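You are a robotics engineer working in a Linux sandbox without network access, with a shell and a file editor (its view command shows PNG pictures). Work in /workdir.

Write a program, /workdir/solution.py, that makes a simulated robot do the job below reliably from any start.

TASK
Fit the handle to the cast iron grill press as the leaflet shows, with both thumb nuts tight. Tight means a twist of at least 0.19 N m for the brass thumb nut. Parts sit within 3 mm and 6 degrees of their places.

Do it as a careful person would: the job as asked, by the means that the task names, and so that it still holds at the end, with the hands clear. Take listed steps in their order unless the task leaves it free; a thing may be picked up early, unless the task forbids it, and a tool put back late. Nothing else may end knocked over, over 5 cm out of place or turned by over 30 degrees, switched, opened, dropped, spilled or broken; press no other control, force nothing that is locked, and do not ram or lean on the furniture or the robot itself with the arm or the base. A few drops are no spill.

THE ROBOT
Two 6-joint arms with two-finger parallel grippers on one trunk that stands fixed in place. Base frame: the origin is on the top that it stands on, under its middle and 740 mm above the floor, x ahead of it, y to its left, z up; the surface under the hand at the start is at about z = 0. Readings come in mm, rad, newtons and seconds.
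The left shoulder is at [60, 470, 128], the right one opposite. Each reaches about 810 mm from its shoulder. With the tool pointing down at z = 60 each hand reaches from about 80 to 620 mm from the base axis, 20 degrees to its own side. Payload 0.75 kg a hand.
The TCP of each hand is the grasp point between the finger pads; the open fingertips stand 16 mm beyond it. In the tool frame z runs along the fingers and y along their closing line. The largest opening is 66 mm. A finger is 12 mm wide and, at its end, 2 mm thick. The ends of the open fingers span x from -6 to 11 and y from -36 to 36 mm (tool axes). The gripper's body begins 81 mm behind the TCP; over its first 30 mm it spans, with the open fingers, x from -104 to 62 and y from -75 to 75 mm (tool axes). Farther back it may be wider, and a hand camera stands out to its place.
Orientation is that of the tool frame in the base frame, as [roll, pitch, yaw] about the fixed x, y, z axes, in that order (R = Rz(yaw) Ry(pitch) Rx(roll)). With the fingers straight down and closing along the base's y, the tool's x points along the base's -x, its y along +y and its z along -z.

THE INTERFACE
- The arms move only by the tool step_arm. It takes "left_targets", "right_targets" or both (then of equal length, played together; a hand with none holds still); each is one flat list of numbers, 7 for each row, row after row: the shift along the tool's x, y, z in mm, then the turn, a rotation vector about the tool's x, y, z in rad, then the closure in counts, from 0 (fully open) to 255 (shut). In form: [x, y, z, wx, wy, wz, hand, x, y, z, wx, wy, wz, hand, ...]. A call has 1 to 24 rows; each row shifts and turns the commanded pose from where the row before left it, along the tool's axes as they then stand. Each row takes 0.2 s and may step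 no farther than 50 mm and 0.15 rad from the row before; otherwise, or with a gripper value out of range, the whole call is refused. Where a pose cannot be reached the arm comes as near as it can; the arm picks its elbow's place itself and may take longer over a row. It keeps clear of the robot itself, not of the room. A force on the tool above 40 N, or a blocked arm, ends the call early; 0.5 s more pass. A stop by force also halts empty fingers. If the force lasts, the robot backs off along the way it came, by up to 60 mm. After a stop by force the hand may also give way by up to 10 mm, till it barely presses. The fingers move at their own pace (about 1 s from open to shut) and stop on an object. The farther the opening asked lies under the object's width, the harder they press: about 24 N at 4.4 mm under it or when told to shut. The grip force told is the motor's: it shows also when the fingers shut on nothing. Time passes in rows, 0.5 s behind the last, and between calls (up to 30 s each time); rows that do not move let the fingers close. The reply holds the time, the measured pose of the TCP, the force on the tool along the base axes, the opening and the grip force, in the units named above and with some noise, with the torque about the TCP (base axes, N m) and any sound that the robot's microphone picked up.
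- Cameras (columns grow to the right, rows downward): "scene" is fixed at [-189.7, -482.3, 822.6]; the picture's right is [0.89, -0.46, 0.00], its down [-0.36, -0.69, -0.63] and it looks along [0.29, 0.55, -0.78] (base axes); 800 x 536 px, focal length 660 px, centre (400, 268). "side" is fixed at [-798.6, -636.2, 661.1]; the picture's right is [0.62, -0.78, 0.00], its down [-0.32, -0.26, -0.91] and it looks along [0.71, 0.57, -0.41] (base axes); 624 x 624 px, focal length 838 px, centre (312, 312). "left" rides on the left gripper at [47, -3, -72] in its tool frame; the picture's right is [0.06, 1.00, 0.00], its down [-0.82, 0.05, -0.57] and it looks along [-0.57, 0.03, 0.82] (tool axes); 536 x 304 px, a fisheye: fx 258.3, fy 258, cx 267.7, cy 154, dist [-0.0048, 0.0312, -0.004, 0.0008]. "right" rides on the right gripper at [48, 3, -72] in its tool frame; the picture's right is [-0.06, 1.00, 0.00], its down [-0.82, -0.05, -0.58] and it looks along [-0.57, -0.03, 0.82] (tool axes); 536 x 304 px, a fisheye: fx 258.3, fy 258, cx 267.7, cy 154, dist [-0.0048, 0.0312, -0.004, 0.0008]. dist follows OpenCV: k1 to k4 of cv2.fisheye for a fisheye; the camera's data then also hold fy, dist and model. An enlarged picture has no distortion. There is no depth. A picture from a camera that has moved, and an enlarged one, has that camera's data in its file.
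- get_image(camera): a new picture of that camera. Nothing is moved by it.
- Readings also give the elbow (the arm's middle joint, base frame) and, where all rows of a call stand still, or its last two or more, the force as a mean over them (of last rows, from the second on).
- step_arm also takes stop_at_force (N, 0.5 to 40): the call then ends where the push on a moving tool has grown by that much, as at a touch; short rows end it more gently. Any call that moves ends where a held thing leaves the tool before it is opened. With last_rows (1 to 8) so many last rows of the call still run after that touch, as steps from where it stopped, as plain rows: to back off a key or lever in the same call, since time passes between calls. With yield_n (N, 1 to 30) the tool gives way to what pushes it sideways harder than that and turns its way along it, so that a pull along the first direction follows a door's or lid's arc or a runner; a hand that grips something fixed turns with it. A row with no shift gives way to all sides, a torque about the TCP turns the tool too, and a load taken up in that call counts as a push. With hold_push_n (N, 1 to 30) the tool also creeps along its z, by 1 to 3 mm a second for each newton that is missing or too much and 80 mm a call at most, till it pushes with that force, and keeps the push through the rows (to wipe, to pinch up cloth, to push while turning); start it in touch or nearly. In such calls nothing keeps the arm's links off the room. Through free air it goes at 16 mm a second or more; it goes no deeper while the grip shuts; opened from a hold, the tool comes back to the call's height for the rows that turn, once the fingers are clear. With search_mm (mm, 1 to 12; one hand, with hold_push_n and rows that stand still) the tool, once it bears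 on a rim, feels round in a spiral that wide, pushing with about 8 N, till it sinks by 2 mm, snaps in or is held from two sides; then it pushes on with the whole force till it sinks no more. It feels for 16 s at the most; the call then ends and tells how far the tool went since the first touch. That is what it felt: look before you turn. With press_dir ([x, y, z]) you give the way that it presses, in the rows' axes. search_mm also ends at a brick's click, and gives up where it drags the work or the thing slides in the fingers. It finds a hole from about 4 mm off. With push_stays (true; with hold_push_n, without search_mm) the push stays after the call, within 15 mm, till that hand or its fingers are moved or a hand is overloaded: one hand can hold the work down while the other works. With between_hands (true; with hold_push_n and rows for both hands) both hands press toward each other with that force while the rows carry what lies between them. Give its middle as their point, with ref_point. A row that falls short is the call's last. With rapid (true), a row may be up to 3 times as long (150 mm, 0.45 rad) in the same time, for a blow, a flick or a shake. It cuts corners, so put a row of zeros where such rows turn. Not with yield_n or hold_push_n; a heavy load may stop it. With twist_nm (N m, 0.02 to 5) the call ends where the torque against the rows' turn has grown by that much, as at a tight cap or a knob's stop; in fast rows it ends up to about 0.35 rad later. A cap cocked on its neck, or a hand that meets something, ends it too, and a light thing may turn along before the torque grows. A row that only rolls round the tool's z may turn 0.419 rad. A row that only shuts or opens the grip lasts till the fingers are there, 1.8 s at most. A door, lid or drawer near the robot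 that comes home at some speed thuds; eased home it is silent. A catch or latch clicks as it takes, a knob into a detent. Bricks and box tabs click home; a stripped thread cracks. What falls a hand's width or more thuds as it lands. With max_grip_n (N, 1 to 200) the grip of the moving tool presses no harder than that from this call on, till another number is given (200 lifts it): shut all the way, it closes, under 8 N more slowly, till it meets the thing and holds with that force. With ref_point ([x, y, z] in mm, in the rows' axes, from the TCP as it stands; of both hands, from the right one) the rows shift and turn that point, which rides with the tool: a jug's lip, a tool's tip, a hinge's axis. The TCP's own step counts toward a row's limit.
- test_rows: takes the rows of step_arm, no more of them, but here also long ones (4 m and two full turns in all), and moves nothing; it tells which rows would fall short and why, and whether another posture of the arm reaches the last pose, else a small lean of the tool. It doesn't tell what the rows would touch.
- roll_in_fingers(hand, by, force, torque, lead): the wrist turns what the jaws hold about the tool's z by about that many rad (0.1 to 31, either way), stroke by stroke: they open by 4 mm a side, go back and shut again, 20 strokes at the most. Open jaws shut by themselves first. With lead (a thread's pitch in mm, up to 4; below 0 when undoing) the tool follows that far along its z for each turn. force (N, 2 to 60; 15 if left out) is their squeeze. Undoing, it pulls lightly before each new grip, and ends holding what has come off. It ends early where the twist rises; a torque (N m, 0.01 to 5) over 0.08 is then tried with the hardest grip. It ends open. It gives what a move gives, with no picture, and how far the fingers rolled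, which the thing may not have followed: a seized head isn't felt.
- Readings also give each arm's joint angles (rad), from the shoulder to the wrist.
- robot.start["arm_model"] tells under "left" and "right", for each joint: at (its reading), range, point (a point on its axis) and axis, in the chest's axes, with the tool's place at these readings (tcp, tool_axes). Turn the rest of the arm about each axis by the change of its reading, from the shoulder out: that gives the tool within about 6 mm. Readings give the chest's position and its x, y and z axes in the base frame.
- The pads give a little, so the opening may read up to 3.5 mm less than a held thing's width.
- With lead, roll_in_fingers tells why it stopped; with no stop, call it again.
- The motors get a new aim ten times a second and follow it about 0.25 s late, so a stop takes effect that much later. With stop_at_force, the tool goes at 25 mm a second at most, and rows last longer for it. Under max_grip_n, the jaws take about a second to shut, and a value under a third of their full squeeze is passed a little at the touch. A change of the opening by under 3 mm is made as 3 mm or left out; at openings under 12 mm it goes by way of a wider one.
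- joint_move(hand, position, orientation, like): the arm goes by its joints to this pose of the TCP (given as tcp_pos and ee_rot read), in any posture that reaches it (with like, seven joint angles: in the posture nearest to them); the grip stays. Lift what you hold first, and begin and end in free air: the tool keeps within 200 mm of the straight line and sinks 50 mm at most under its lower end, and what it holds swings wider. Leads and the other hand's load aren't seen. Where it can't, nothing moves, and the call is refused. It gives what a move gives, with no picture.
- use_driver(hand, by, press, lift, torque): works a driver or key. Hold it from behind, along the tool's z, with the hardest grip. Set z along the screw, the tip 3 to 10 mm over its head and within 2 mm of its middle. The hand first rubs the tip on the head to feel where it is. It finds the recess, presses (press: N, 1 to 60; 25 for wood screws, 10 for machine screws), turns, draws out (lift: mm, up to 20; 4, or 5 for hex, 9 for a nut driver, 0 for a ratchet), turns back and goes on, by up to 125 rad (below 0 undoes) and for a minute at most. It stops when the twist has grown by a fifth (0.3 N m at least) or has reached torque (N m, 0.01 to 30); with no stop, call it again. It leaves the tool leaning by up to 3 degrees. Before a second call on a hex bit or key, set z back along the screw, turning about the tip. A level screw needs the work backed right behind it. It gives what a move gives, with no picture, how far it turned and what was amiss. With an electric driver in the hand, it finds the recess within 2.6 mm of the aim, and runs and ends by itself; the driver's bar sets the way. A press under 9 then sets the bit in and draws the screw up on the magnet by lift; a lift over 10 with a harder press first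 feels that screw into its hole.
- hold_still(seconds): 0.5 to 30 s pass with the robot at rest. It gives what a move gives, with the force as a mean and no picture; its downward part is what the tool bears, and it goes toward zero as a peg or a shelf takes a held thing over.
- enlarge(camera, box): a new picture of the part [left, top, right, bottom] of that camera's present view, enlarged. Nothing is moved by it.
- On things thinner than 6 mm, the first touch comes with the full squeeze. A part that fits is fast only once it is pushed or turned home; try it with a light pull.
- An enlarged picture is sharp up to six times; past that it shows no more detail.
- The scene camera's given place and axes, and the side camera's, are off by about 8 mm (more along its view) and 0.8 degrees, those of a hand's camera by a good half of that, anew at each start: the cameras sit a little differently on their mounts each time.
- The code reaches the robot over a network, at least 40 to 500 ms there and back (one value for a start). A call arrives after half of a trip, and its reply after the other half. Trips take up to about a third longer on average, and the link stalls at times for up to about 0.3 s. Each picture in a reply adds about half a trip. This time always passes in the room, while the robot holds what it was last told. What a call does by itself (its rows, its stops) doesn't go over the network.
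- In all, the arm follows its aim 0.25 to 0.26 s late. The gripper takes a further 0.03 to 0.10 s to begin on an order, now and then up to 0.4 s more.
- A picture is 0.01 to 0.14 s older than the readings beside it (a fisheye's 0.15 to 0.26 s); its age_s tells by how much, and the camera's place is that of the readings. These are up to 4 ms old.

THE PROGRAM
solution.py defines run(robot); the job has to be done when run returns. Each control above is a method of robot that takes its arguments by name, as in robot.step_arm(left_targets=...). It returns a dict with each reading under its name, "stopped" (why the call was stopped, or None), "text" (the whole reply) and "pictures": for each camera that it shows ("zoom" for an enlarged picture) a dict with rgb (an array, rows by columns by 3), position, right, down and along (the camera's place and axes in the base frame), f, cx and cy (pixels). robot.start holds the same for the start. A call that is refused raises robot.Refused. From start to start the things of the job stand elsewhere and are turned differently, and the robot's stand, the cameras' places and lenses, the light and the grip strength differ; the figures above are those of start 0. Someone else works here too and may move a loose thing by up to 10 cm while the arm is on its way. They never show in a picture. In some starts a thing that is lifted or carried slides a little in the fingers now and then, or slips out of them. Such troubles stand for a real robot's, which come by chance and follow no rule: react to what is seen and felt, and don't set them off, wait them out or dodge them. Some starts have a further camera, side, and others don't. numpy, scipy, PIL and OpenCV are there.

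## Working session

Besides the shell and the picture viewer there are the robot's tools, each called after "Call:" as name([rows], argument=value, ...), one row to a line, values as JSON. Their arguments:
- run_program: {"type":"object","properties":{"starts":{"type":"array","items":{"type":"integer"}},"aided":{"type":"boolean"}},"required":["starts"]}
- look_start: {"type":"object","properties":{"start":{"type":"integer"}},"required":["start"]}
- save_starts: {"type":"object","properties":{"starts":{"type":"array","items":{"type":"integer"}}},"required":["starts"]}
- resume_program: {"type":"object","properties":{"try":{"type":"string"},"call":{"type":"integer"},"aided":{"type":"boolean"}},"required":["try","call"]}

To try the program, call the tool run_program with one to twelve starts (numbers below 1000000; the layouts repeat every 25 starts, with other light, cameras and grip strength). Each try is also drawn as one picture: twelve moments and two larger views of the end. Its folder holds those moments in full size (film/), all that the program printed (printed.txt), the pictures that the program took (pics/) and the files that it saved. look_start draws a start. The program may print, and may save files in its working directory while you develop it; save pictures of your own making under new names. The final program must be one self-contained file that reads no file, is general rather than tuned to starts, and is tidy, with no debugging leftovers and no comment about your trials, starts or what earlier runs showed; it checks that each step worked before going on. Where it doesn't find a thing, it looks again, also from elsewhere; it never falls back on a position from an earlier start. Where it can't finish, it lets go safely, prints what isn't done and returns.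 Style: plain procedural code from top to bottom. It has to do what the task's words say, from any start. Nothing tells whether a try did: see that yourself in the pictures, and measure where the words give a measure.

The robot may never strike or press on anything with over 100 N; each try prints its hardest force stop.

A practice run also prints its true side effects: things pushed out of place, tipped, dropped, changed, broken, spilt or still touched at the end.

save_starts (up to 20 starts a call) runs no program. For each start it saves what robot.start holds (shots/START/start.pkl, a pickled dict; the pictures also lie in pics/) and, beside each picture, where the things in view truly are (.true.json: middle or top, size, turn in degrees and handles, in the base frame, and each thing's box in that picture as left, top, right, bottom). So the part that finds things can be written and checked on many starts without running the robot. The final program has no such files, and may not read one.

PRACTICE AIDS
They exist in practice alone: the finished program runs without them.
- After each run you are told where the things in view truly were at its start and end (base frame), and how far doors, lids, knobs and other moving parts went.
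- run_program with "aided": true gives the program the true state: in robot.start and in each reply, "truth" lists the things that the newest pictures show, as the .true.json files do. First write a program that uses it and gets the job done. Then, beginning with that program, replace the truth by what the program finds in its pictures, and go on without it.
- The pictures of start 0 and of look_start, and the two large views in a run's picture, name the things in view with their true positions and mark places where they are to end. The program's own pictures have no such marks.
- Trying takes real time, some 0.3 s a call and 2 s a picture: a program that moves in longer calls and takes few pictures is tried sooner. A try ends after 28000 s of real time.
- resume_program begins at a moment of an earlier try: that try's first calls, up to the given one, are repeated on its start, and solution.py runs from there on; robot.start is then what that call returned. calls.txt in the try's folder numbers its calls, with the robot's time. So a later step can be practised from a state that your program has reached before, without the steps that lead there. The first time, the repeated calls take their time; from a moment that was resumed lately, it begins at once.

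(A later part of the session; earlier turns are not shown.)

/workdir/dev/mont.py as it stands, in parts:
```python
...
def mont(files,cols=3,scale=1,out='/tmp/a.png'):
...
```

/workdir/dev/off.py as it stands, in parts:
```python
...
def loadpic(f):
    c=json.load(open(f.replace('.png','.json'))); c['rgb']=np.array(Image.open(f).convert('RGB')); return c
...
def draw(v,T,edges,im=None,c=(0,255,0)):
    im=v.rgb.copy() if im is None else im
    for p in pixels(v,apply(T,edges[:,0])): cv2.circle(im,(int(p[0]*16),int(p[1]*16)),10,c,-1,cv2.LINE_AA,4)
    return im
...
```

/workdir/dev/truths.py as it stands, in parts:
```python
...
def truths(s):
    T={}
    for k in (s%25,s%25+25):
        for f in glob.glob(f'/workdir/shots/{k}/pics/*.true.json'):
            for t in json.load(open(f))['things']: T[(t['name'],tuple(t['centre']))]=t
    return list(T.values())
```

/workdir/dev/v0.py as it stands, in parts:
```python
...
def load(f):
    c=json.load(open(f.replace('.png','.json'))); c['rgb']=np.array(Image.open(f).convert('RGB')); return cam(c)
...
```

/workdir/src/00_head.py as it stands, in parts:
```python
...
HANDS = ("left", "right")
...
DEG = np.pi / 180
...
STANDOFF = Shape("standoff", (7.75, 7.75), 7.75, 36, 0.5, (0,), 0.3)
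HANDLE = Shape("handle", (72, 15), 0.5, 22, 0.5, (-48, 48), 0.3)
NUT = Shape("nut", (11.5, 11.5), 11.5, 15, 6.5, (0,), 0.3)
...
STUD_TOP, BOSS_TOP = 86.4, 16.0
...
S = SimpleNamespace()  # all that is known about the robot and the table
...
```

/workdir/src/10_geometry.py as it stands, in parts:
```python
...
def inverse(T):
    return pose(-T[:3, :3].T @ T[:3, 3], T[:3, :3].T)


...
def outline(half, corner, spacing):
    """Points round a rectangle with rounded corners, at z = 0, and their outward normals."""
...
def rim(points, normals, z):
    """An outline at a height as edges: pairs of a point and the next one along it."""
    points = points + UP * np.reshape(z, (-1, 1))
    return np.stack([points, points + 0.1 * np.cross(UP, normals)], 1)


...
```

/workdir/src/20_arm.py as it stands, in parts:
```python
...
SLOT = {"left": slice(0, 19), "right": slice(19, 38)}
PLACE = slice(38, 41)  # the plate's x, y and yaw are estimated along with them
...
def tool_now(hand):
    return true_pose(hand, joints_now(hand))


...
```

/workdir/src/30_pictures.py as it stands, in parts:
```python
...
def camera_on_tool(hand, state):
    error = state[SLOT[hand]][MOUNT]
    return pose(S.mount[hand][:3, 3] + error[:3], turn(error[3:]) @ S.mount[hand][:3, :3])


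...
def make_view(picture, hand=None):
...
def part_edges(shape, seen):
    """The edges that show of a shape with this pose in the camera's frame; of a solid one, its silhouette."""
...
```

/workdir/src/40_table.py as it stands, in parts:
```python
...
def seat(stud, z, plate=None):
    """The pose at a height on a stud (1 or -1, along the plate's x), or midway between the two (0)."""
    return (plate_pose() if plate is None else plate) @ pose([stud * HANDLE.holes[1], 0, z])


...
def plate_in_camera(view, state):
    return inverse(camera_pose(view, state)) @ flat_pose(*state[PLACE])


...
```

```bash
cd /workdir && cat src/50_parts.py src/70_job.py
```

```text
# ---------------------------------------------------------------- the loose parts

def top_of(part):
    return apply(part.pose, UP * part.shape.top)


def footprint(shape, T, z):
    return apply(T, outline(shape.half, shape.corner, 5)[0] + UP * z)


def standing(x, y, yaw):
    """The pose of a part that stands there, in a tray or on the table."""
    inside = [(np.abs(apply(inverse(T), [x, y, 0])[:2]) < TRAYS[hand].half).all() for hand, T in S.trays.items()]
    return flat_pose(x, y, yaw, TRAY_FLOOR * any(inside))


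def refit(view, shape, T, roam):
    """The pose of a part or tray on the table as a picture shows it, and the share of its edges that fit."""
    fit = fit_part(view, view.log, shape, inverse(camera_pose(view)) @ T,
                   (4, 4, 1.0, 0.01, 0.01, 0.01 if is_round(shape) else 3), roam)
    return T @ fit.change, fit.share * (fit.count > 25)


def look_over(hand, centre, distance):
    """Look at a place on this hand's side, and bring what is known of the tray and the parts there up to date."""
    if not go_to_look(hand, centre, 0, 20 * DEG, distance):
        return []
    view, level, reach = take_close(hand, centre, 400), centre * [1, 1, 0], 0.6 * distance
    guesses = [T for score, T in search(view, TRAYS[hand], level, 250)[:1] if score > 0.4]
    for T in [S.trays[hand], *guesses] if hand in S.trays else guesses:
        T, share = refit(view, TRAYS[hand], T, 0)
        if share > 0.7:
            S.trays[hand] = flat_pose(*T[:2, 3], yaw_of(T))
            break
    taken, found = [leaflet_block(), block(plate_pose(), np.add(PLATE.half, 3), 0, 99)], []
    for shape in PARTS[hand]:
        for score, T in search(view, shape, level + 2 * UP, reach + 20)[:6]:
            if score > 0.45 and distances(footprint(shape, T, 2), taken).min() > -3:
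                T, share = refit(view, shape, standing(*T[:2, 3], yaw_of(T)), 3)
                if score + share > 1.3:
                    found.append(SimpleNamespace(shape=shape, pose=T, score=score + share))
                    taken.append(block(T, shape.half, -10, 99))

    def gone(part):
        in_view = np.abs(part.pose[:3, 3] - level).max() < reach and shows(view, footprint(part.shape, part.pose, 10))
        return part.shape in PARTS[hand] and (in_view or distances([top_of(part)], taken)[0] < 3)

    S.loose = found + [part for part in S.loose if not gone(part)]
    note("look", hand, centre[:2], [(p.shape.name, p.pose[:3, 3].round(1).tolist(), round(float(p.score), 2)) for p in found], len(S.loose), S.trays[hand][:2, 3] if hand in S.trays else None)
    return found


def search_spots(hand):
    return [np.array([x, SIDE[hand] * y, 0.0]) for x, y in
            ((120, 210), (210, 170), (40, 220), (120, 90), (130, 330), (300, 220), (-40, 170), (210, 0), (280, 330))]


def find(hand, shape):
    """A loose part of this shape, as seen just now from close by."""
    for spot in [None] + search_spots(hand):
        if spot is not None:
            look_over(hand, spot, 330)
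        for known in sorted((part for part in S.loose if part.shape is shape), key=lambda part: -part.score)[:3]:
            for part in look_over(hand, top_of(known), 170 + shape.half[0] * 1.5):
                if part.shape is shape and np.linalg.norm(top_of(part) - top_of(known)) < 20:
                    return part
    raise Unfinished(f"no {shape.name} found")


# ---------------------------------------------------------------- grips

def grips(shape, leans):
    """Poses of the tool in a part's own frame, each with what speaks against it."""
    choices = {STANDOFF: [(0, 9, (3, 0, 6), 0)],
               HANDLE: [(x, depth, (3.5, 0, 10), abs(x) / 20 + (7 - depth) / 3)
                        for x in (0, 12, -12, 24, -24) for depth in (7, 4)],
               NUT: [(0, 4.3, (0, 0, 11), 0), (0, 3, (0, 0, 13), 0.8)]}
    for lean, (x, depth, pad, cost) in product(leans, choices[shape]):
        R = pointing(0, lean * DEG)
        yield pose([x, 0, shape.top - depth] - R @ pad, R), cost + abs(lean) / 30


def stance(hand, shape, T, grip, blocks, spares=(7, 4.5, 3)):
    """The best way to have the open fingers round a part at pose T: merit, tool pose, gap, the part's extra yaw."""
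    ways = []
    for yaw in np.arange(0, 360, 15 if is_round(shape) else 180) * DEG:
        tool = T @ flat_pose(0, 0, yaw) @ grip
        waist, cost = waist_margin(hand, tool), 0.3 * abs(yaw_and_lean(tool)[0]) + stretch(hand, tool) / 50
        for spare in spares if waist > 1 else ():
            gap = 2 * (shape.half[1] + spare)
            room = min(waist / 2, clearance(tool, gap, blocks), spare - 1.5)
            ways.append(SimpleNamespace(room=room, merit=min(room, 4) - cost, tool=tool, gap=gap, yaw=yaw))
    for way in sorted(ways, key=lambda way: -way.merit)[:12]:
        if reachable(hand, way.tool) and reachable(hand, shifted(way.tool, UP * 100)):
            return way
    return SimpleNamespace(room=-np.inf, merit=-np.inf)


def plan(hand, part, goal, leans):
    """The best way to take a part so that it can be set down at the goal; None if there is none."""
    blocks, best, merit = obstacles(but=part), None, -np.inf
    for grip, cost in sorted(grips(part.shape, leans), key=lambda choice: choice[1]):
        taking = stance(hand, part.shape, part.pose, grip, blocks)
        if taking.room > 0 and taking.merit + 3 - cost > merit:
            setting = stance(hand, part.shape, goal, grip, blocks, (4.5,))
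            if setting.room > 0 and taking.merit + setting.merit - cost > merit:
                best, merit = taking, taking.merit + setting.merit - cost
        if merit > 6.9 - cost:
            break
    return best


def measure_held(hand):
    """Find how the part really sits in the fingers."""
    part = S.held[hand]
    view = take_close(hand, apply(tool_now(hand), top_of(part)), 1.2 * part.shape.half[0] + 15)
    seen = inverse(camera_on_tool(hand, S.state)) @ part.pose
    best = SimpleNamespace(count=0, share=0)
    for tilt, slide in ((0, 0), (0, 4), (0, -4), (12, 0), (-12, 0), (0, 9), (25, 0), (-25, 0)):
        guess = pose(UP * (part.shape.top - slide), turn([0, tilt * DEG, 0])) @ pose(-UP * part.shape.top)
        fit = fit_part(view, view.whole, part.shape, seen @ guess, (3, 0.7, 2, 0.5, 4, 0.5), 7)
        if fit.count > best.count:
            best, change = fit, guess @ fit.change
        if best.share > 0.75:
            break
    note("held", round(best.share, 2), best.count, tilt, slide, best.x, finger_gap(hand))
    if best.share < 0.5:
        raise Mishap(f"the {part.shape.name} is not seen in the fingers as it should be")
    part.pose = part.pose @ change


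def pick(hand, part, way):
    """Look at a part once more from just above it, and take it up."""
    shape, centre = part.shape, apply(inverse(way.tool), top_of(part))
    set_fingers(hand, way.gap)
    travel(hand, shifted(way.tool, UP * 45))
    T, share = refit(take_close(hand, top_of(part), 1.2 * shape.half[0] + 20), shape, part.pose, 7)
    note("pick", shape.name, round(way.merit, 1), np.degrees(yaw_and_lean(way.tool)), way.gap, round(share, 2), T[:3, 3] - part.pose[:3, 3])
    if share < 0.55:
        raise Mishap(f"the {shape.name} is no longer where it was")
    tool = T @ inverse(part.pose) @ way.tool
    part.pose, close = T, tolerances(0.8, 1.2, 1, 1.5)
    move(hand, shifted(tool, UP * 24), pace=8)
    settle(hand, shifted(tool, UP * 24), centre, close)
    if not move(hand, tool, pace=6) or settle(hand, tool, centre, close, tries=4) > 3:
        raise Mishap(f"the fingers did not get down round the {shape.name}")
    note("  down", pose_error(hand, tool, centre))
    set_fingers(hand, 0)
    if not holds(hand, shape):
        let_go(hand)
        raise Mishap(f"the fingers did not shut on the {shape.name} as they should")
    S.held[hand] = SimpleNamespace(shape=shape, pose=inverse(tool) @ T)
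    S.loose = [other for other in S.loose if other is not part]
    rise(hand, 40)
    measure_held(hand)


def let_go(hand):
    S.held.pop(hand, None)
    set_fingers(hand, finger_gap(hand) + 10)


def free_spot(hand, part):
    """A pose near a part at which it would stand clear of all else, where the hand can take it from straight above."""
    blocks = things(but=part)
    spots = [standing(x, SIDE[hand] * y, yaw_of(part.pose)) for x in range(120, 300, 10) for y in range(110, 350, 10)]

    def merit(T):
        room = distances(footprint(part.shape, T, 3), blocks).min()
        return min(room, waist_margin(hand, T @ pose(UP * 20, pointing(0))), 28) - np.linalg.norm(T - part.pose) / 50

    return max(spots, key=merit)


def put_down(hand, goal):
    """Stand the held part at a free place."""
    part = S.held[hand]
    way = stance(hand, part.shape, goal, inverse(part.pose), obstacles(), (4.5,))
    tool = way.tool if way.room > -np.inf else goal @ inverse(part.pose)
    travel(hand, shifted(tool, UP * 15))
    settle(hand, shifted(tool, UP * 15), part.pose[:3, 3], tolerances(2, 1, 1, 3))
    move(hand, shifted(tool, UP * -0.5), pace=3)
    let_go(hand)
    S.loose.append(SimpleNamespace(shape=part.shape, pose=goal, score=2))
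    rise(hand, 45)


def fetch(hand, shape, goal):
    """Get a part into the fingers, gripped so that it can be set at the goal. One that is hard to reach is moved first."""
    for _ in range(3):
        part = find(hand, shape)
        way = plan(hand, part, goal, (0,) if shape is NUT else range(-30, 31, 6))
        if way:
            return pick(hand, part, way)
        spot = free_spot(hand, part)
        way = plan(hand, part, spot, range(-52, 53, 4))
        note("stage", spot[:3, 3], way and way.merit)
        if not way:
            break
        pick(hand, part, way)
        put_down(hand, spot)
    raise Mishap(f"there is no way to grip the {shape.name}")

# ---------------------------------------------------------------- the job

def find_plate(hand):
    """Look for the plate from farther off, wherever it now is."""
    for yaw, distance in ((10, 330), (-50, 330), (60, 380)):
        forget(PLACE, (100, 100, 1))
        go_to_look(hand, plate_pose()[:3, 3], SIDE[hand] * yaw * DEG, 20 * DEG, distance)
        view = take(hand)
        if any(fit_plate(view, place, 40) for place in spot_plate(view)):
            return
    raise Unfinished("the plate was not found again")


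def sight(hand, studs, tool):
    """Measure the plate and these studs' tips from just above them, with the tool turned as it is to be."""
    forget(PLACE, (2, 2, 0.5 * DEG))
    for stud in studs:
        go_to_look(hand, seat(stud, STUD_TOP)[:3, 3], *yaw_and_lean(tool), 150, ahead=12)
        fit_plate(take(hand), S.state[PLACE])
        if not fit_stud(hand, stud):
            find_plate(hand)
            raise Mishap("a stud is not where it was")


def bring_over(hand, stud, z):
    """Bring the held part just above its stud or studs. Tells the tool's pose for a height of the part."""
    part = S.held[hand]
    way = stance(hand, part.shape, seat(stud, z), inverse(part.pose), obstacles(), (4.5,))
    note("over", round(way.room, 1), round(way.merit, 1), np.degrees(yaw_and_lean(way.tool)) if way.room > -99 else "")
    if way.room < -2:
        raise Mishap(f"the {part.shape.name} can't be brought to its place as it is held")
    sight(hand, (stud,) if stud else (1, -1), way.tool)
    measure_held(hand)

    def tool(height):
        return seat(stud, height) @ flat_pose(0, 0, way.yaw) @ inverse(part.pose)

    move(hand, tool(STUD_TOP + 20), tool(STUD_TOP + 6), pace=7)
    miss = settle(hand, tool(STUD_TOP + 4), part.pose[:3, 3], fine(part.shape))
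    note("settled", round(miss, 1), pose_error(hand, tool(STUD_TOP + 4), part.pose[:3, 3]) * [1, 1, 1, 57, 57, 57])
    return tool


def fine(shape):
    return tolerances(0.4, 1.8, 0.7, 3 if is_round(shape) else 0.4)


def lower(hand, tool, z):
    """Lower the held part from above the studs to this height. False if it doesn't go down."""
    part = S.held[hand]
    point = part.pose[:3, 3]
    nudge(hand, tool(STUD_TOP - 6), point, fine(part.shape))
    note("entered", pose_error(hand, tool(STUD_TOP - 6), point) * [1, 1, 1, 57, 57, 57], S.reply[hand + "_force"])
    if pose_error(hand, tool(STUD_TOP - 6), point)[2] < -3.5:
        return False
    move(hand, tool(z), pace=4)
    note("lowered", pose_error(hand, tool(z), point) * [1, 1, 1, 57, 57, 57], S.reply[hand + "_force"])
    return pose_error(hand, tool(z), point)[2] > -5


def mount(hand, shape, stud, z):
    """Set a part over a stud, or over both, to rest at this height."""
    if hand not in S.held:
        fetch(hand, shape, seat(stud, z))
    tool = bring_over(hand, stud, z)
    if not lower(hand, tool, z):
        raise Mishap(f"the {shape.name} did not go down over the stud")
    let_go(hand)
    climb(hand)


def persist(step, hand, *arguments):
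    for _ in range(6):
        try:
            return step(hand, *arguments)
        except Mishap as mishap:
            trouble = mishap
            note("MISHAP", mishap)
    raise Unfinished(trouble)


def prepare():
    for hand in HANDS:
        park(hand)
    S.state[PLACE] = spot_plate(take("scene"))[0]
    forget(PLACE, (20, 20, 0.1))
    for hand in HANDS[::-1]:
        views = calibrate(hand)
        S.leaflet = find_leaflet(views)
        fit_fingers(hand)
        for spot in search_spots(hand)[:3]:
            look_over(hand, spot, 330)
        park(hand)
```

```bash
cd /workdir && cat dev/mk.sh dev/log.py dev/e8.py dev/mock.py dev/off.py; ls runs
```

```text
#!/bin/bash
# usage: [CK=checkpoint.pkl] mk.sh experiment.py  -> solution.py with logging
cd /workdir; cat src/[0-9]*.py dev/log.py "$@" > solution.py
if [ -n "$CK" ]; then python3 -c "
import pickle,base64,zlib,sys
d=pickle.load(open('$CK','rb'))
for v in d['lens'].values(): v.whole=None; v.log=v.log*0
print('CK=',repr(base64.b64encode(zlib.compress(pickle.dumps(d)))))" >> solution.py; fi
python3 -m py_compile solution.py && date


# ---------------------------------------------------------------- development only
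import pickle, time
np.set_printoptions(precision=2,suppress=True,linewidth=170)
LOG=[]; NOTES=open('notes.txt','w')
def note(*a): print('[%d %.0fs]'%(len(LOG),getattr(S,'reply',{}).get('time_s',0)),*a,file=NOTES,flush=True)
import faulthandler
WATCH=open('watchdog.txt','w')
_call=call
T0=time.time(); LIMIT=1500
faulthandler.dump_traceback_later(200,exit=True,file=WATCH)
def call(name,**k):
    if time.time()-T0>LIMIT or len(LOG)>2500:
        save(); raise SystemError('watchdog: too long')
    faulthandler.dump_traceback_later(300,exit=True,file=WATCH)
    r=_call(name,**k)
    LOG.append(dict(n=len(LOG)+1,name=name,args=k,cmd={h:S.command[h].copy() for h in HANDS},state=S.state.copy(),r={a:b for a,b in r.items() if a!='pictures'},last={a:b for a,b in S.reply.items() if a not in('pictures','truth')}))
    if 'truth' in r: S.truth=r['truth']
    extra=[l for l in r['text'].split('\n') if l and not l.startswith(('time_s','left_','right_','chest')) and 'joints allow' not in l and l!='taken' and 'times; it has' not in l and name!='test_rows']
    if extra or r['stopped']: note('   <%s>'%name,extra,r['stopped'])
    return r
def save():
    pickle.dump(dict(log=LOG,start={a:b for a,b in S.robot.start.items() if a!='pictures'},mount=S.mount,state=S.state),open('log.pkl','wb'))
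def truth(name,things=None):
    return [t for t in (things or S.robot.start['truth']) if name in t['name'] and 'tray' not in t['name']]
def checkpoint(name):
    note('CHECKPOINT',name,'call',len(LOG)+N0[0])
    pickle.dump({k:([dict(shape=tuple(p.shape),rest={a:b for a,b in vars(p).items() if a!='shape'}) for p in v] if k=='loose' else {h:dict(shape=tuple(p.shape),rest={a:b for a,b in vars(p).items() if a!='shape'}) for h,p in v.items()} if k=='held' else v) for k,v in vars(S).items() if k not in('robot','reply')}|dict(n=len(LOG)+N0[0]),open('ck_%s.pkl'%name,'wb'))
N0=[0]
def restore(robot):
    import base64,zlib; S.reply=robot.start
    d=pickle.loads(zlib.decompress(base64.b64decode(CK))); N0[0]=d.pop('n'); sh={tuple(s):s for s in (STANDOFF,HANDLE,NUT)}
    mk=lambda p:SimpleNamespace(shape=[s for s in (STANDOFF,HANDLE,NUT) if s.name==p['shape'][0]][0],**p['rest'])
    d['loose']=[mk(p) for p in d['loose']]; d['held']={h:mk(p) for h,p in d['held'].items()}
    vars(S).update(d); S.robot=robot; S.reply=robot.start
def run(robot):
    import traceback
    try:
        if 'arm_model' in robot.start and robot.start['time_s']<1:
            begin(robot); prepare(); checkpoint('prep'); first=0
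        else: restore(robot); first=2
        for k,(shape,stud,z) in list(enumerate(((STANDOFF,1,16),(STANDOFF,-1,16),(HANDLE,0,52))))[first:]:
            persist(mount,'left',shape,stud,z); take('left'); checkpoint('m%d'%k)
        park('left')
        persist(fetch,'right',NUT,seat(1,74)); checkpoint('nut')
        tool=bring_over('right',1,74); S.goal=tool(0); checkpoint('over')
    except Exception: note(traceback.format_exc()); print(traceback.format_exc()[-400:])
    save()
"""A stand-in robot with ideal motion and stale pictures: catches crashes and endless loops before a real try."""
import sys,pickle,json,glob,os,numpy as np
from scipy.spatial.transform import Rotation as Rot
os.makedirs('/tmp/mock',exist_ok=True); os.chdir('/tmp/mock')
G={}; exec(compile(open('/workdir/solution.py').read(),'solution.py','exec'),G)
sys.path.insert(0,'/workdir/dev'); from truths import truths
class Robot:
    class Refused(Exception): pass
    def __init__(s,n):
        s.start=pickle.load(open(f'/workdir/shots/{n}/start.pkl','rb')); s.start['truth']=truths(n); s.r={k:v for k,v in s.start.items() if k!='pictures'}; s.n=0
        s.T={h:G['pose'](s.start[h+'_tcp_pos'],Rot.from_euler('xyz',s.start[h+'_ee_rot']).as_matrix()) for h in G['HANDS']}
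    def out(s,**k):
        s.n+=1; r=dict(s.r,text='',stopped=None,pictures={},**k); return r
    def step_arm(s,**k):
        for h in G['HANDS']:
            rows=np.reshape(k.get(h+'_targets',[]),(-1,7)); assert len(rows)<=24
            for row in rows:
                assert np.linalg.norm(row[:3])<=50 and (np.linalg.norm(row[3:6])<=0.15 or (abs(row[3:5]).max()<1e-9 and abs(row[5])<=.419)) and 0<=row[6]<=255,row
                s.T[h]=s.T[h]@G['pose'](row[:3],G['turn'](row[3:6])); s.r[h+'_finger_gap']=66*(1-row[6]/255)
                q=np.array(s.r[h+'_joint angles'])[G['JOINTS']]; q,e=G['solve_joints'](h,s.T[h],q,true=False)
                if e>1 or q[0]>1.338 or abs(q[5])>3.05: print('mock: out of reach',h,q.round(2),round(e,1))
                s.r[h+'_joint angles']=list(np.insert(q,2,0))
            if len(rows):
                T=G['forward'](h,q-G['lag_at'](h,q)[0])[0]; s.r[h+'_tcp_pos']=list(T[:3,3]); s.r[h+'_ee_rot']=list(Rot.from_matrix(T[:3,:3]).as_euler('xyz'))
        return s.out()
    def pic(s,c):
        p=dict(s.start['pictures'][c])
        if c in s.T: T=s.T[c]@G['S'].mount[c]; p.update(position=T[:3,3],right=T[:3,0],down=T[:3,1],along=T[:3,2])
        return p
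    def get_image(s,camera): return dict(text='',stopped=None,pictures={camera:s.pic(camera)},truth=s.start['truth'])
    def enlarge(s,camera,box): return dict(text='',stopped=None,pictures={'zoom':s.pic(camera)},truth=s.start['truth'])
    def joint_move(s,hand,position,orientation,like):
        s.T[hand]=G['pose'](position,Rot.from_euler('xyz',orientation).as_matrix()); return s.step_arm(**{hand+'_targets':[0]*6+[255*(1-min(66,s.r[hand+'_finger_gap'])/66)]})
    def __getattr__(s,name): return lambda **k:s.out()
import types
_fit=G['fit_edges']
def fit(*a,**k):
    f=_fit(*a,**k); return types.SimpleNamespace(x=np.array(a[4],float),spread=np.array(a[5]),share=1,count=99,surprise=0)
G['fit_edges']=fit
_spot=G['spot_plate']
G['spot_plate']=lambda v:_spot(v) if v.hand is None else [G['S'].state[38:].copy()]
TR=truths(int(sys.argv[1])); used=[]
def search(view,shape,centre,half,_s=G['search']):
    if view.hand is None: return _s(view,shape,centre,half)
    S=G['S']; out=[]
    if shape.name=='tray': return [(0.9,G['flat_pose'](*t['centre'][:2],np.radians(t['yaw']))) for t in TR if 'tray' in t['name'] and t['size'][0]==2*shape.half[0]]
    if shape.name not in used:
        used.append(shape.name); seen=[]
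        for t in TR:
            if shape.name in t['name'] and 'tray' not in t['name']: out.append((0.9,G['flat_pose'](*t['centre'][:2],np.radians(t['yaw']))))
        return out
    return [(0.9,p.pose) for p in S.loose if p.shape is shape]
G['search']=search
def leaflet(views):
    L=[t for t in TR if 'leaflet' in t['name']][0]; b=np.radians(L['yaw']+90)
    return G['flat_pose'](L['centre'][0]-96.5/np.cos(b),L['centre'][1],b)
G['find_leaflet']=leaflet
G['holds']=lambda h,s:True
r=Robot(int(sys.argv[1])); G['run'](r); print('mock ran to its end after',r.n,'moves')
import glob,pickle,json,sys,types,os
import numpy as np
from PIL import Image
for f in sorted(glob.glob('/workdir/src/[0-9]*.py')): exec(compile(open(f).read(),f,'exec'))
from mont import mont
from truths import truths
np.set_printoptions(precision=2,suppress=True,linewidth=170)
def note(*a): print(*a)
def offline(s):
    begin(types.SimpleNamespace(start=pickle.load(open(f'/workdir/shots/{s}/start.pkl','rb')) if isinstance(s,int) else s))
def loadpic(f):
    c=json.load(open(f.replace('.png','.json'))); c['rgb']=np.array(Image.open(f).convert('RGB')); return c
def views(run,final=False):
    """all pictures of a run as views, by file number; view.state is the estimate when it was taken"""
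    L=pickle.load(open(f'/workdir/runs/{run}/log.pkl','rb')); st=dict(L['start'])
    st['pictures']={c:loadpic(f'/workdir/runs/{run}/pics/000_{c}.png') for c in ('left','right','scene')}; offline(st); out={}
    ents=[e for e in L['log'] if e['name'] in('enlarge','get_image')]; files=sorted((f for f in glob.glob(f'/workdir/runs/{run}/pics/*.png') if '/000_' not in f),key=lambda f:int(os.path.basename(f).split('_')[0]))
    for e,f in zip(ents,files):
        S.state=L['state'] if final else e['state']
        S.reply=e['last']; h=e['args']['camera']; p=loadpic(f); v=make_view(p,h if h in HANDS else None); v.rgb=p['rgb']; v.state=e['state']; v.file=f; v.e=e; out[int(os.path.basename(f).split('_')[0])]=v
    S.state=L['state']; S.L=L
    return out
def draw(v,T,edges,im=None,c=(0,255,0)):
    im=v.rgb.copy() if im is None else im
    for p in pixels(v,apply(T,edges[:,0])): cv2.circle(im,(int(p[0]*16),int(p[1]*16)),10,c,-1,cv2.LINE_AA,4)
    return im
def masked(v):
    im=v.rgb.copy(); m=np.isnan(v.log[...,0]); im[m]=im[m]//2+np.array([0,0,100],np.uint8); return im
003_start19
004_start0
005_start0
006_start0
007_start0
008_start17
008_start42
009_start17
010_start16
010_start17
011_start16
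011_start17
012_start0
012_start16
012_start17
013_start101
013_start104
013_start107
013_start108
013_start110
013_start111
013_start112
013_start114
013_start119
013_start121
013_start122
013_start124
014_start1
014_start12
015_start1
015_start12
016_start12
017_start12
```

```bash
cd /workdir && cat runs/017_start12/notes.txt; ls runs/017_start12 runs/017_start12/pics | head -80; cat dev/mont.py dev/truths.py; cat runs/017_start12/printed.txt | head -40
```

```text
[4 290s] look left [204.17 185.9 ] [('handle', [205.2, 186.2, 4.4], 1.75)] 3 [171.24 182.82]
[8 301s] pick handle 3.6 [-85.58  -6.  ] 44 0.87 [1.39 1.37 0.04]
[12 309s]   down [ 0.68 -0.07  0.41 -0.   -0.    0.  ]
[15 312s] held 0.8 220 0 0 [ 0.01  0.39 -0.29 -0.04  0.62  0.12] 29.0
[15 312s] over 3.0 1.4 [-70.87  -5.38]
[19 320s] plate left True 1.0 30 0.5 [-1.2  -0.25 -0.31  2.17  1.06  1.09] [ 4.06  1.15 -4.58] [210.44 -57.44] -70.78
[20 320s] stud 1 True 0.83 53 0.7 [-0.22 -0.04 -0.43]
[23 325s] plate left True 1.0 32 0.6 [-1.23 -0.18 -0.31  2.2   1.11  1.13] [ 4.03  1.35 -4.61] [209.93 -57.29] -70.58
[24 325s] stud -1 True 0.86 55 1.1 [ 0.33 -0.13  0.09]
[25 325s] held 0.86 236 0 0 [-0.02  0.01  0.01 -0.1  -0.15  0.04] 29.0
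[32 339s] settled 1.3 [ 0.31 -0.41  0.38 -0.42 -0.1   0.07]
[33 341s] entered [ 0.46 -0.03 -0.72 -0.22 -0.15  0.13] [0.6, -1.2, -0.2]
[34 343s] lowered [ 0.15 -0.67  1.01 -0.22 -0.12  0.  ] [-1.5, 2.4, -1.7]
[37 347s] CHECKPOINT m2 call 183
[42 357s] look right [ 125.27 -262.85] [('nut', [129.1, -264.8, 3.9], 1.92), ('nut', [205.3, -218.0, 4.2], 1.81)] 2 [ 183.94 -269.02]
[47 367s] pick nut 4.0 [0. 0.] 37.0 0.63 [-1.08 -0.73  2.34]
[50 373s]   down [ 0.51 -0.05 -0.29  0.   -0.01 -0.  ]
[53 376s] held 0.77 89 0 0 [ 1.73  0.39 -0.27 -0.08  1.01  0.  ] 21.8
[53 376s] CHECKPOINT nut call 199
[53 376s] over 3.0 3.0 [ 4.31 -1.01]
[57 383s] plate right True 0.91 72 0.3 [-0.24 -0.12  0.01  1.02 -0.87  1.53] [ 2.59 -0.97  0.93] [209.79 -57.47] -70.74
[58 383s] stud 1 True 0.89 58 0.3 [ 0.14 -0.01 -0.02]
[59 383s] held 0.74 86 -25 0 [-0.01 -0.1  -0.14  0.06 -0.02  0.  ] 21.8
[60 389s] settled 0.6 [-0.15  0.08 -1.11  0.18  0.02 -0.04]
[60 389s] CHECKPOINT over call 206
runs/017_start12:
calls.txt
ck_m2.pkl
ck_nut.pkl
ck_over.pkl
film
film.png
log.pkl
notes.txt
pics
printed.txt
solution.py
watchdog.txt

runs/017_start12/pics:
181_left.json
181_left.png
185_zoom.json
185_zoom.png
190_zoom.json
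190_zoom.png
197_zoom.json
197_zoom.png
202_left.json
202_left.png
203_zoom.json
203_zoom.png
206_left.json
206_left.png
207_zoom.json
207_zoom.png
208_zoom.json
208_zoom.png
221_left.json
221_left.png
227_zoom.json
227_zoom.png
232_zoom.json
232_zoom.png
239_zoom.json
239_zoom.png
243_right.json
243_right.png
244_zoom.json
244_zoom.png
245_zoom.json
245_zoom.png
import sys,glob
from PIL import Image,ImageDraw
def mont(files,cols=3,scale=1,out='/tmp/a.png'):
    ims=[Image.open(f).convert('RGB') if isinstance(f,str) else Image.fromarray(f) for f in files]
    w=int(max(i.size[0] for i in ims)*scale);h=int(max(i.size[1] for i in ims)*scale)
    W=Image.new('RGB',(w*min(cols,len(ims)),h*((len(ims)+cols-1)//cols)))
    for k,i in enumerate(ims):
        i=i.resize((int(i.size[0]*scale),int(i.size[1]*scale)),Image.LANCZOS)
        if isinstance(files[k],str): ImageDraw.Draw(i).text((3,3),files[k].split('/')[-1],fill=(0,255,0))
        W.paste(i,((k%cols)*w,(k//cols)*h))
    W.save(out)
if __name__=='__main__':
    mont(sys.argv[3:],int(sys.argv[1]),float(sys.argv[2]))
import json,glob,numpy as np
def truths(s):
    T={}
    for k in (s%25,s%25+25):
        for f in glob.glob(f'/workdir/shots/{k}/pics/*.true.json'):
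            for t in json.load(open(f))['things']: T[(t['name'],tuple(t['centre']))]=t
    return list(T.values())
```

View /workdir/start0/pics/000_scene.png

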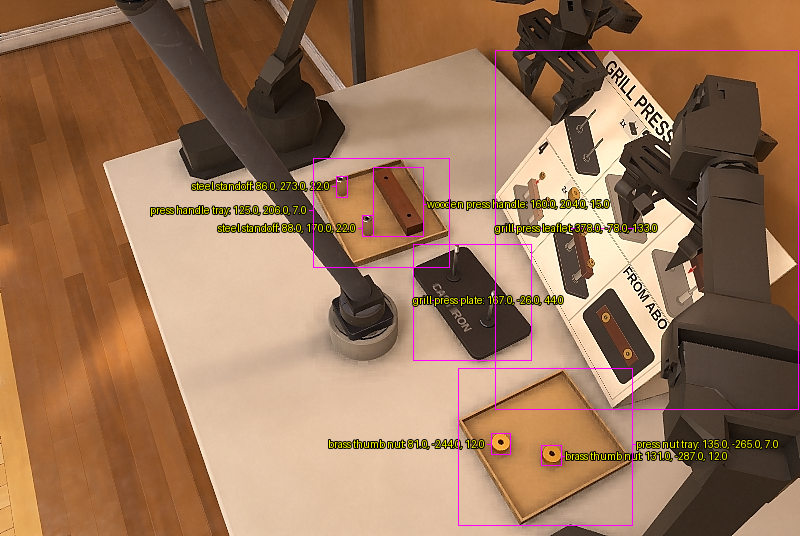

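```bash
cd /workdir && P=runs/017_start12/pics; python3 dev/mont.py 2 1 $P/232_zoom.png $P/239_zoom.png $P/244_zoom.png $P/245_zoom.png; python3 -c "
from PIL import Image
print(Image.open('$P/232_zoom.png').size, Image.open('/tmp/a.png').size)"; tail -20 runs/017_start12/calls.txt
```

```text
(536, 536) (1072, 1072)
187 357.1 s step_arm
188 357.4 s enlarge
189 361.6 s step_arm
190 363.4 s step_arm
191 364.4 s joint_move
192 367.0 s step_arm
193 367.2 s enlarge
194 369.3 s step_arm
195 371.3 s step_arm
196 372.7 s step_arm
197 374.0 s step_arm
198 376.2 s step_arm
199 376.5 s enlarge
200 379.6 s step_arm
201 380.6 s joint_move
202 383.2 s step_arm
203 383.4 s get_image
204 384.0 s enlarge
205 384.6 s enlarge
206 389.0 s step_arm
```

View /tmp/a.png

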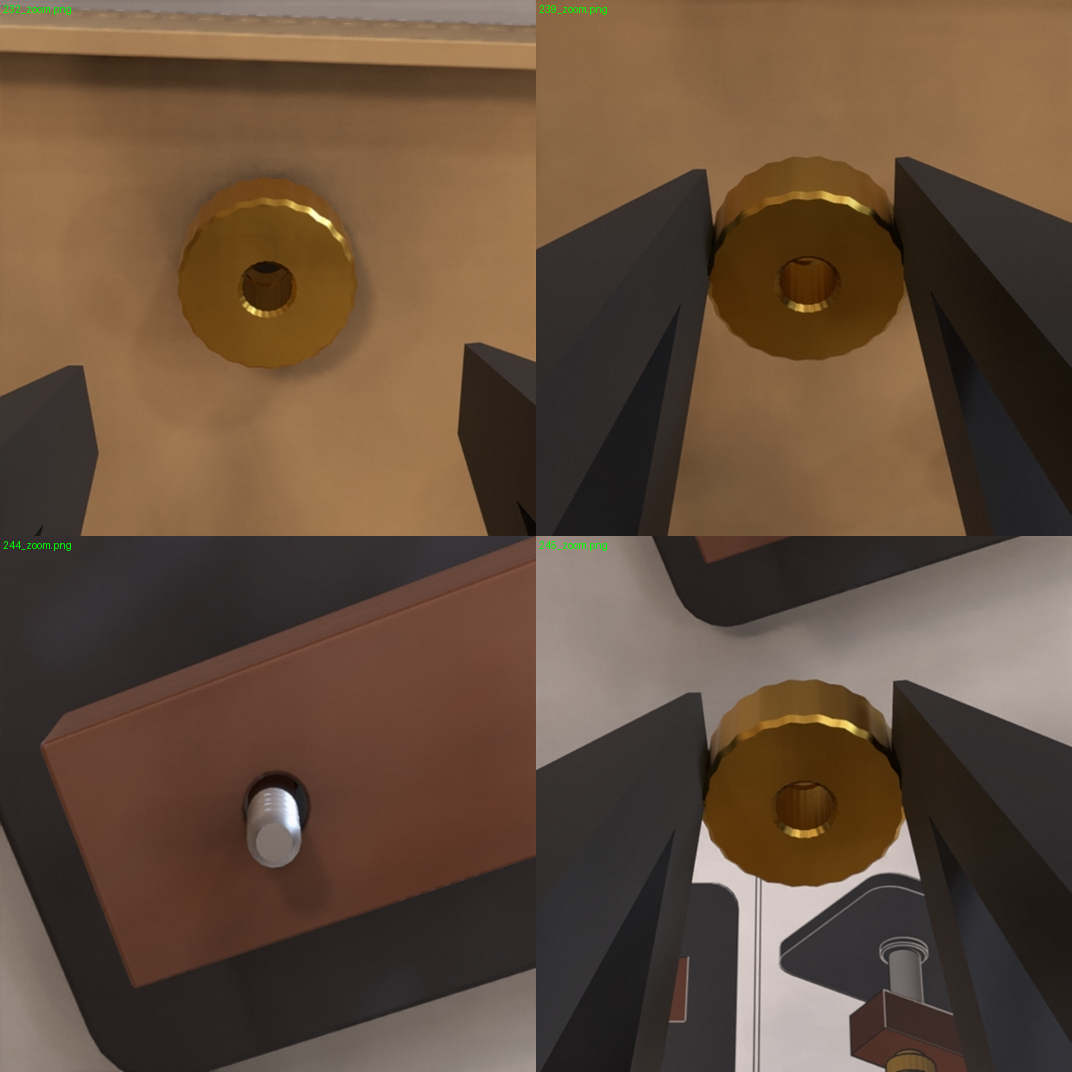

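```bash
cd /workdir && cat > dev/ck.py <<'EOF'
import off; globals().update({k:v for k,v in off.__dict__.items() if not k.startswith('__')})
def load_ck(f):
    d=pickle.load(open(f,'rb')); d.pop('n')
    mk=lambda p:SimpleNamespace(shape=[s for s in (STANDOFF,HANDLE,NUT) if s.name==p['shape'][0]][0],**p['rest'])
    d['loose']=[mk(p) for p in d['loose']]; d['held']={h:mk(p) for h,p in d['held'].items()}
    vars(S).update(d)
def rviews(run,ck):
    load_ck(ck); L=pickle.load(open(f'/workdir/runs/{run}/log.pkl','rb')); out={}; held=S.held; S.held={}
    ents=[e for e in L['log'] if e['name'] in('enlarge','get_image')]
    files=sorted((f for f in glob.glob(f'/workdir/runs/{run}/pics/*.png') if '/000_' not in f),key=lambda f:int(os.path.basename(f).split('_')[0]))[-len(ents):]
    for e,f in zip(ents,files):
        S.state=e['state']; S.reply=e['last']; h=e['args']['camera']; p=loadpic(f); v=make_view(p,h if h in HANDS else None); v.rgb=p['rgb']; v.state=e['state']; v.file=f; v.e=e; out[int(os.path.basename(f).split('_')[0])]=v
    S.state=L['state']; S.L=L; S.held=held
    return out
EOF
cat > /tmp/t.py <<'EOF'
import sys; sys.path.insert(0,'/workdir/dev')
from ck import *
V=rviews('017_start12','/workdir/runs/017_start12/ck_over.pkl')
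print(V.keys())
part=S.held['right']; print(part.pose)
ims=[]
for n in (239,245):
    v=V[n]; seen=inverse(camera_on_tool('right',S.state))@part.pose
    ims.append(draw(v,seen,part_edges(NUT,seen)))
v=V[244]
ring=outline((1,1),1,0.2)[0]
ims.append(draw(v,plate_in_camera(v,S.state),np.vstack([rim(2*ring+[48,0,0],ring,STUD_TOP),rim(3.85*ring+[48,0,0],ring,74),rim(*outline(HANDLE.half,0.5,4),74)])))
mont(ims,2)
print(S.state[SLOT['right']][:6]/DEG,S.state[SLOT['right']][6:9],S.state[PLACE],seat(1,0)[:3,3])
S.reply=S.L['log'][-1]['last']
print((tool_now('right')@part.pose))
EOF
python3 /tmp/t.py
```

```text
dict_keys([185, 190, 197, 202, 203, 206, 207, 208, 221, 227, 232, 239, 243, 244, 245])
[[-1.    0.   -0.02 -1.46]
 [-0.    1.    0.    0.29]
 [ 0.02  0.   -1.   22.11]
 [ 0.    0.    0.    1.  ]]
[-0.25 -0.16  0.04  1.04 -0.9   1.52] [ 2.56 -1.1   1.05] [209.76 -57.41  -1.23] [ 225.58 -102.73    0.  ]
[[   1.     -0.07   -0.    225.72]
 [   0.07    1.      0.   -102.81]
 [   0.     -0.      1.     91.51]
 [   0.      0.      0.      1.  ]]
```

View /tmp/a.png

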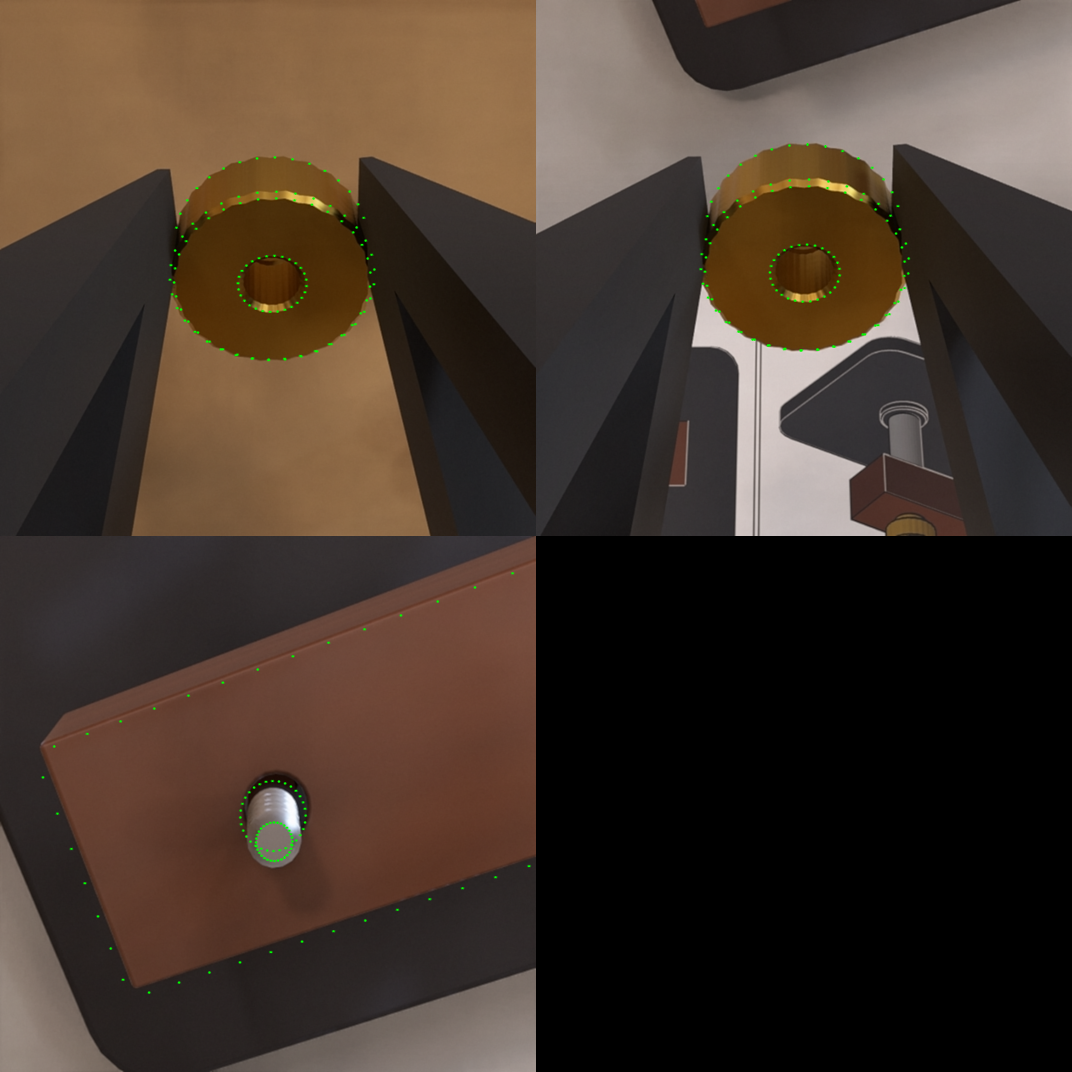

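```bash
cd /workdir && python3 -c "
import sys; sys.path.insert(0,'dev')
from truths import truths
for t in truths(12): print(t)
"; cat runs/015_start12/notes.txt | head -60
```

```text
{'name': 'grill press plate', 'centre': [208.0, -57.0, 44.0], 'size': [190.0, 104.0, 87.0], 'yaw': -71.0, 'tilt': 0, 'foot_top_z': [0.0, 87.0], 'box': [60, -134, 256, 16]}
{'name': 'wooden press handle', 'centre': [206.0, 188.0, 15.0], 'size': [144.0, 30.0, 22.0], 'yaw': -86.0, 'tilt': 0, 'foot_top_z': [4.0, 26.0], 'box': [313, -79, 450, -22]}
{'name': 'steel standoff', 'centre': [278.0, 163.0, 18.0], 'size': [16.0, 15.0, 36.0], 'yaw': 174.0, 'tilt': 0, 'foot_top_z': [0.0, 36.0], 'box': [341, -8, 368, 10]}
{'name': 'steel standoff', 'centre': [143.0, 100.0, 22.0], 'size': [16.0, 15.0, 36.0], 'yaw': -176.0, 'tilt': 0, 'foot_top_z': [4.0, 40.0], 'box': [297, -137, 325, -108]}
{'name': 'brass thumb nut', 'centre': [204.0, -217.0, 12.0], 'size': [24.0, 23.0, 15.0], 'yaw': -179.0, 'tilt': 0, 'foot_top_z': [4.0, 19.0], 'box': [34, -64, 66, -30]}
{'name': 'brass thumb nut', 'centre': [127.0, -264.0, 12.0], 'size': [24.0, 23.0, 15.0], 'yaw': -128.0, 'tilt': 0, 'foot_top_z': [4.0, 19.0], 'box': [22, -93, 35, -81]}
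{'name': 'grill press leaflet', 'centre': [439.0, -43.0, 133.0], 'size': [420.0, 193.0, 265.0], 'yaw': -89.0, 'tilt': 0, 'foot_top_z': [0.0, 265.0], 'box': [-31, 37, 395, 338]}
{'name': 'press handle tray', 'centre': [171.0, 185.0, 7.0], 'size': [190.0, 170.0, 14.0], 'yaw': -86.0, 'tilt': 0, 'foot_top_z': [0.0, 14.0], 'box': [286, -150, 507, 23]}
{'name': 'press nut tray', 'centre': [182.0, -268.0, 7.0], 'size': [150.0, 170.0, 14.0], 'yaw': -95.0, 'tilt': 0, 'foot_top_z': [0.0, 14.0], 'box': [-23, -128, 120, 37]}
[8 15s] plate right True 1.0 128 1.1 [ 0.85  0.01 -0.1   1.03 -0.91  0.64] [1.19 0.36 0.46] [206.1  -51.21] -68.86
[11 22s] plate right True 1.0 119 0.6 [ 0.73 -0.08 -0.04  1.11 -0.76  0.77] [ 1.99 -1.3   1.58] [203.16 -53.67] -69.03
[14 28s] plate right True 1.0 106 0.4 [ 0.72  0.02 -0.1   1.11 -0.8   0.97] [ 2.62 -1.64  1.25] [202.96 -53.68] -69.26
[18 39s] plate right True 1.0 113 0.5 [ 0.77  0.01 -0.18  1.02 -0.66  0.97] [ 2.44 -1.44  2.22] [202.96 -53.51] -69.29
[23 57s] plate right True 1.0 110 0.6 [ 0.8  -0.1  -0.07  1.16 -0.82  1.5 ] [ 2.59 -1.07  1.79] [202.42 -53.38] -69.76
[26 62s] plate right True 0.94 114 0.5 [ 0.8  -0.02 -0.08  1.03 -0.88  1.86] [ 2.66 -1.17  1.39] [202.58 -53.29] -70.0
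[30 72s] plate right True 1.0 106 0.3 [ 0.84  0.04 -0.13  1.05 -0.85  1.84] [ 2.6  -1.    1.09] [202.51 -53.47] -69.99
[31 72s] fingers right 0.66 29 0.4 [ 2.6  -1.    1.09] [ 2.2  -1.04  1.18]
[34 77s] look right [ 120. -210.] [('nut', [201.0, -213.3, 4.0], 1.89), ('nut', [125.2, -261.7, 3.9], 1.84)] 2 [ 179.94 -264.67]
[37 82s] look right [ 210. -170.] [('nut', [201.2, -212.8, 4.0], 1.92), ('nut', [125.2, -261.1, 4.0], 1.85)] 2 [ 180.52 -264.23]
[40 88s] look right [  40. -220.] [('nut', [200.0, -213.5, 4.1], 1.73), ('nut', [125.3, -262.9, 4.1], 1.79)] 2 [ 180.05 -265.45]
[45 100s] plate left True 1.0 132 1.3 [-0.85 -0.59 -0.38  1.36  1.36  1.26] [-0.27  0.83 -2.88] [209.85 -56.33] -71.1
[48 106s] plate left True 0.98 105 1.0 [-1.31 -0.56 -0.38  1.81  1.35  0.54] [ 1.08  0.07 -1.58] [212.74 -58.25] -71.37
[51 110s] plate left True 1.0 109 0.8 [-1.34 -0.51 -0.32  1.84  1.04  0.53] [ 2.45  0.67 -2.57] [212.45 -58.44] -71.26
[55 122s] plate left True 0.99 113 0.5 [-1.17 -0.48 -0.2   1.8   1.1   0.84] [ 2.85  0.74 -2.87] [211.43 -58.14] -71.08
[58 126s] plate left True 1.0 108 0.7 [-1.1  -0.31 -0.26  1.85  0.99  0.86] [ 3.51  0.9  -4.05] [211.25 -58.  ] -71.07
[62 138s] plate left True 0.98 124 0.8 [-1.27 -0.27 -0.26  1.9   1.03  0.89] [ 4.15  1.24 -4.58] [210.67 -57.58] -71.03
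[66 146s] plate left True 1.0 114 0.7 [-1.22 -0.24 -0.29  2.05  0.95  0.84] [ 4.02  1.28 -4.62] [210.55 -57.64] -70.99
[67 146s] fingers left 0.56 25 0.7 [ 4.02  1.28 -4.62] [ 3.7   1.55 -5.75]
[71 154s] look left [120. 210.] [('handle', [204.2, 185.6, 5.0], 1.71), ('standoff', [275.9, 160.9, -0.2], 1.32), ('standoff', [141.9, 97.5, 4.0], 1.47)] 5 [169.66 182.49]
[74 159s] look left [210. 170.] [('handle', [205.4, 186.0, 4.6], 1.78), ('standoff', [142.9, 97.9, 4.0], 1.83), ('standoff', [277.8, 161.4, -0.1], 1.81)] 5 [171.37 182.93]
[77 165s] look left [ 40. 220.] [('handle', [203.1, 185.6, 4.8], 1.88)] 4 [169.04 182.6 ]
[79 171s] CHECKPOINT prep call 79
[82 176s] look left [142.93  97.95] [('standoff', [143.9, 98.0, 3.9], 1.91)] 4 [171.69 183.04]
[87 185s] pick standoff 4.0 [ 0. 24.] 29.5 0.98 [ 0.4  -0.1   2.28]
[90 190s]   down True [-0.14 -0.09 -0.1   0.    0.   -0.  ]
[93 194s] held 0.99 109 0 0 [ 0.18 -0.35 -1.02  0.21 -0.22  0.  ] 14.5
[93 194s] over 3.0 1.8 [79.01 24.22]
[97 201s] plate left True 1.0 85 0.3 [-1.13 -0.27 -0.22  2.03  0.97  0.88] [ 4.07  1.31 -4.6 ] [210.75 -57.73] -70.92
[98 201s] stud 1 True 0.98 64 0.7 [ 0.42  0.2  -0.1 ]
[99 201s] held 0.95 105 0 0 [ 0.01 -0.18  0.18  0.14 -0.    0.  ] 14.5
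[109 218s] settled 0.9126832826133648 [-0.03  0.36  0.24  0.04 -0.04 -0.13]
[110 220s] entered [-0.44 -0.47 -0.12 -0.67  0.25  0.89] [-1.0, 1.6, -3.5]
[111 225s] lowered [-1.31  0.11 -1.41  0.16 -0.03 -0.01] [4.1, -6.7, 2.0]
[114 230s] CHECKPOINT m0 call 114
[117 235s] look left [120. 210.] [] 3 [168.51 183.29]
[120 240s] look left [210. 170.] [('handle', [204.2, 185.9, 5.2], 1.77), ('standoff', [276.6, 161.4, -0.0], 1.81)] 4 [169.97 183.  ]
[123 246s] look left [276.63 161.42] [('standoff', [277.9, 162.5, -0.2], 1.66)] 4 [171.15 183.83]
[128 254s] pick standoff 4.0 [-0. -0.] 29.5 0.73 [-0.62  0.57  1.99]
[130 258s]   down True [ 0.13  0.05  0.22 -0.   -0.    0.  ]
[133 262s] held 0.94 109 0 0 [-0.37 -0.5   0.05  0.27 -0.62  0.  ] 14.4
[133 262s] over 3.0 2.5 [4.18 0.62]
[137 268s] plate left True 0.99 88 0.6 [-1.24 -0.25 -0.31  2.1   1.02  1.01] [ 4.13  1.06 -4.59] [210.05 -57.43] -70.77
[138 268s] stud -1 True 0.91 59 0.3 [-0.04 -0.13 -0.09]
[139 268s] held 0.86 100 0 0 [ 0.2   0.04 -0.21 -0.    0.16  0.  ] 14.4
[141 273s] settled 0.5742860722499565 [ 0.11 -0.14  0.31 -0.37  0.16  0.04]
[142 275s] entered [ 0.35 -0.09 -1.68 -0.07  0.19  0.15] [1.0, -2.1, 0.4]
[143 280s] lowered [-0.14  0.48 -0.83 -0.07 -0.01  0.01] [0.4, -3.5, 1.5]
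[146 285s] CHECKPOINT m1 call 146
[149 289s] look left [204.17 185.9 ] [('handle', [205.0, 186.0, 4.8], 1.63)] 3 [171.13 182.79]
[153 300s] pick handle 3.6 [-85.62  -6.  ] 44 0.89 [1.52 1.84 0.21]
[156 305s]   down True [ 0.52  0.51  0.13 -0.   -0.    0.  ]
[159 309s] held 0.79 213 -25 0 [ 0.73  0.38 -1.17 -0.03  0.51  0.03] 29.0
[159 309s] over 3.0 1.4 [-70.78  -5.49]
[163 317s] plate left False 1.0 22 0.4 [-1.2  -0.24 -0.32  2.17  1.05  1.04] [ 4.07  1.14 -4.6 ] [210.36 -57.41] -70.7
[166 323s] plate left True 0.95 63 2.5 [-1.28 -0.21 -0.35  2.16  1.    0.93] [ 4.12  1.17 -4.67] [140.34 179.3 ] -85.61
[166 323s] over 2.6 2.1 [-85.64  -5.49]
[169 331s] plate left False 0.88 22 0.5 [-1.31 -0.21 -0.56  2.14  0.93  0.89] [ 4.09  1.21 -4.71] [140.09 179.64] -85.57
[172 337s] plate left True 0.97 110 2.5 [-1.28 -0.18 -0.29  2.18  1.06  0.95] [ 4.11  1.18 -4.67] [208.04 -59.8 ] -70.69
[172 337s] over 2.1 0.4 [-70.72  -5.49]
```

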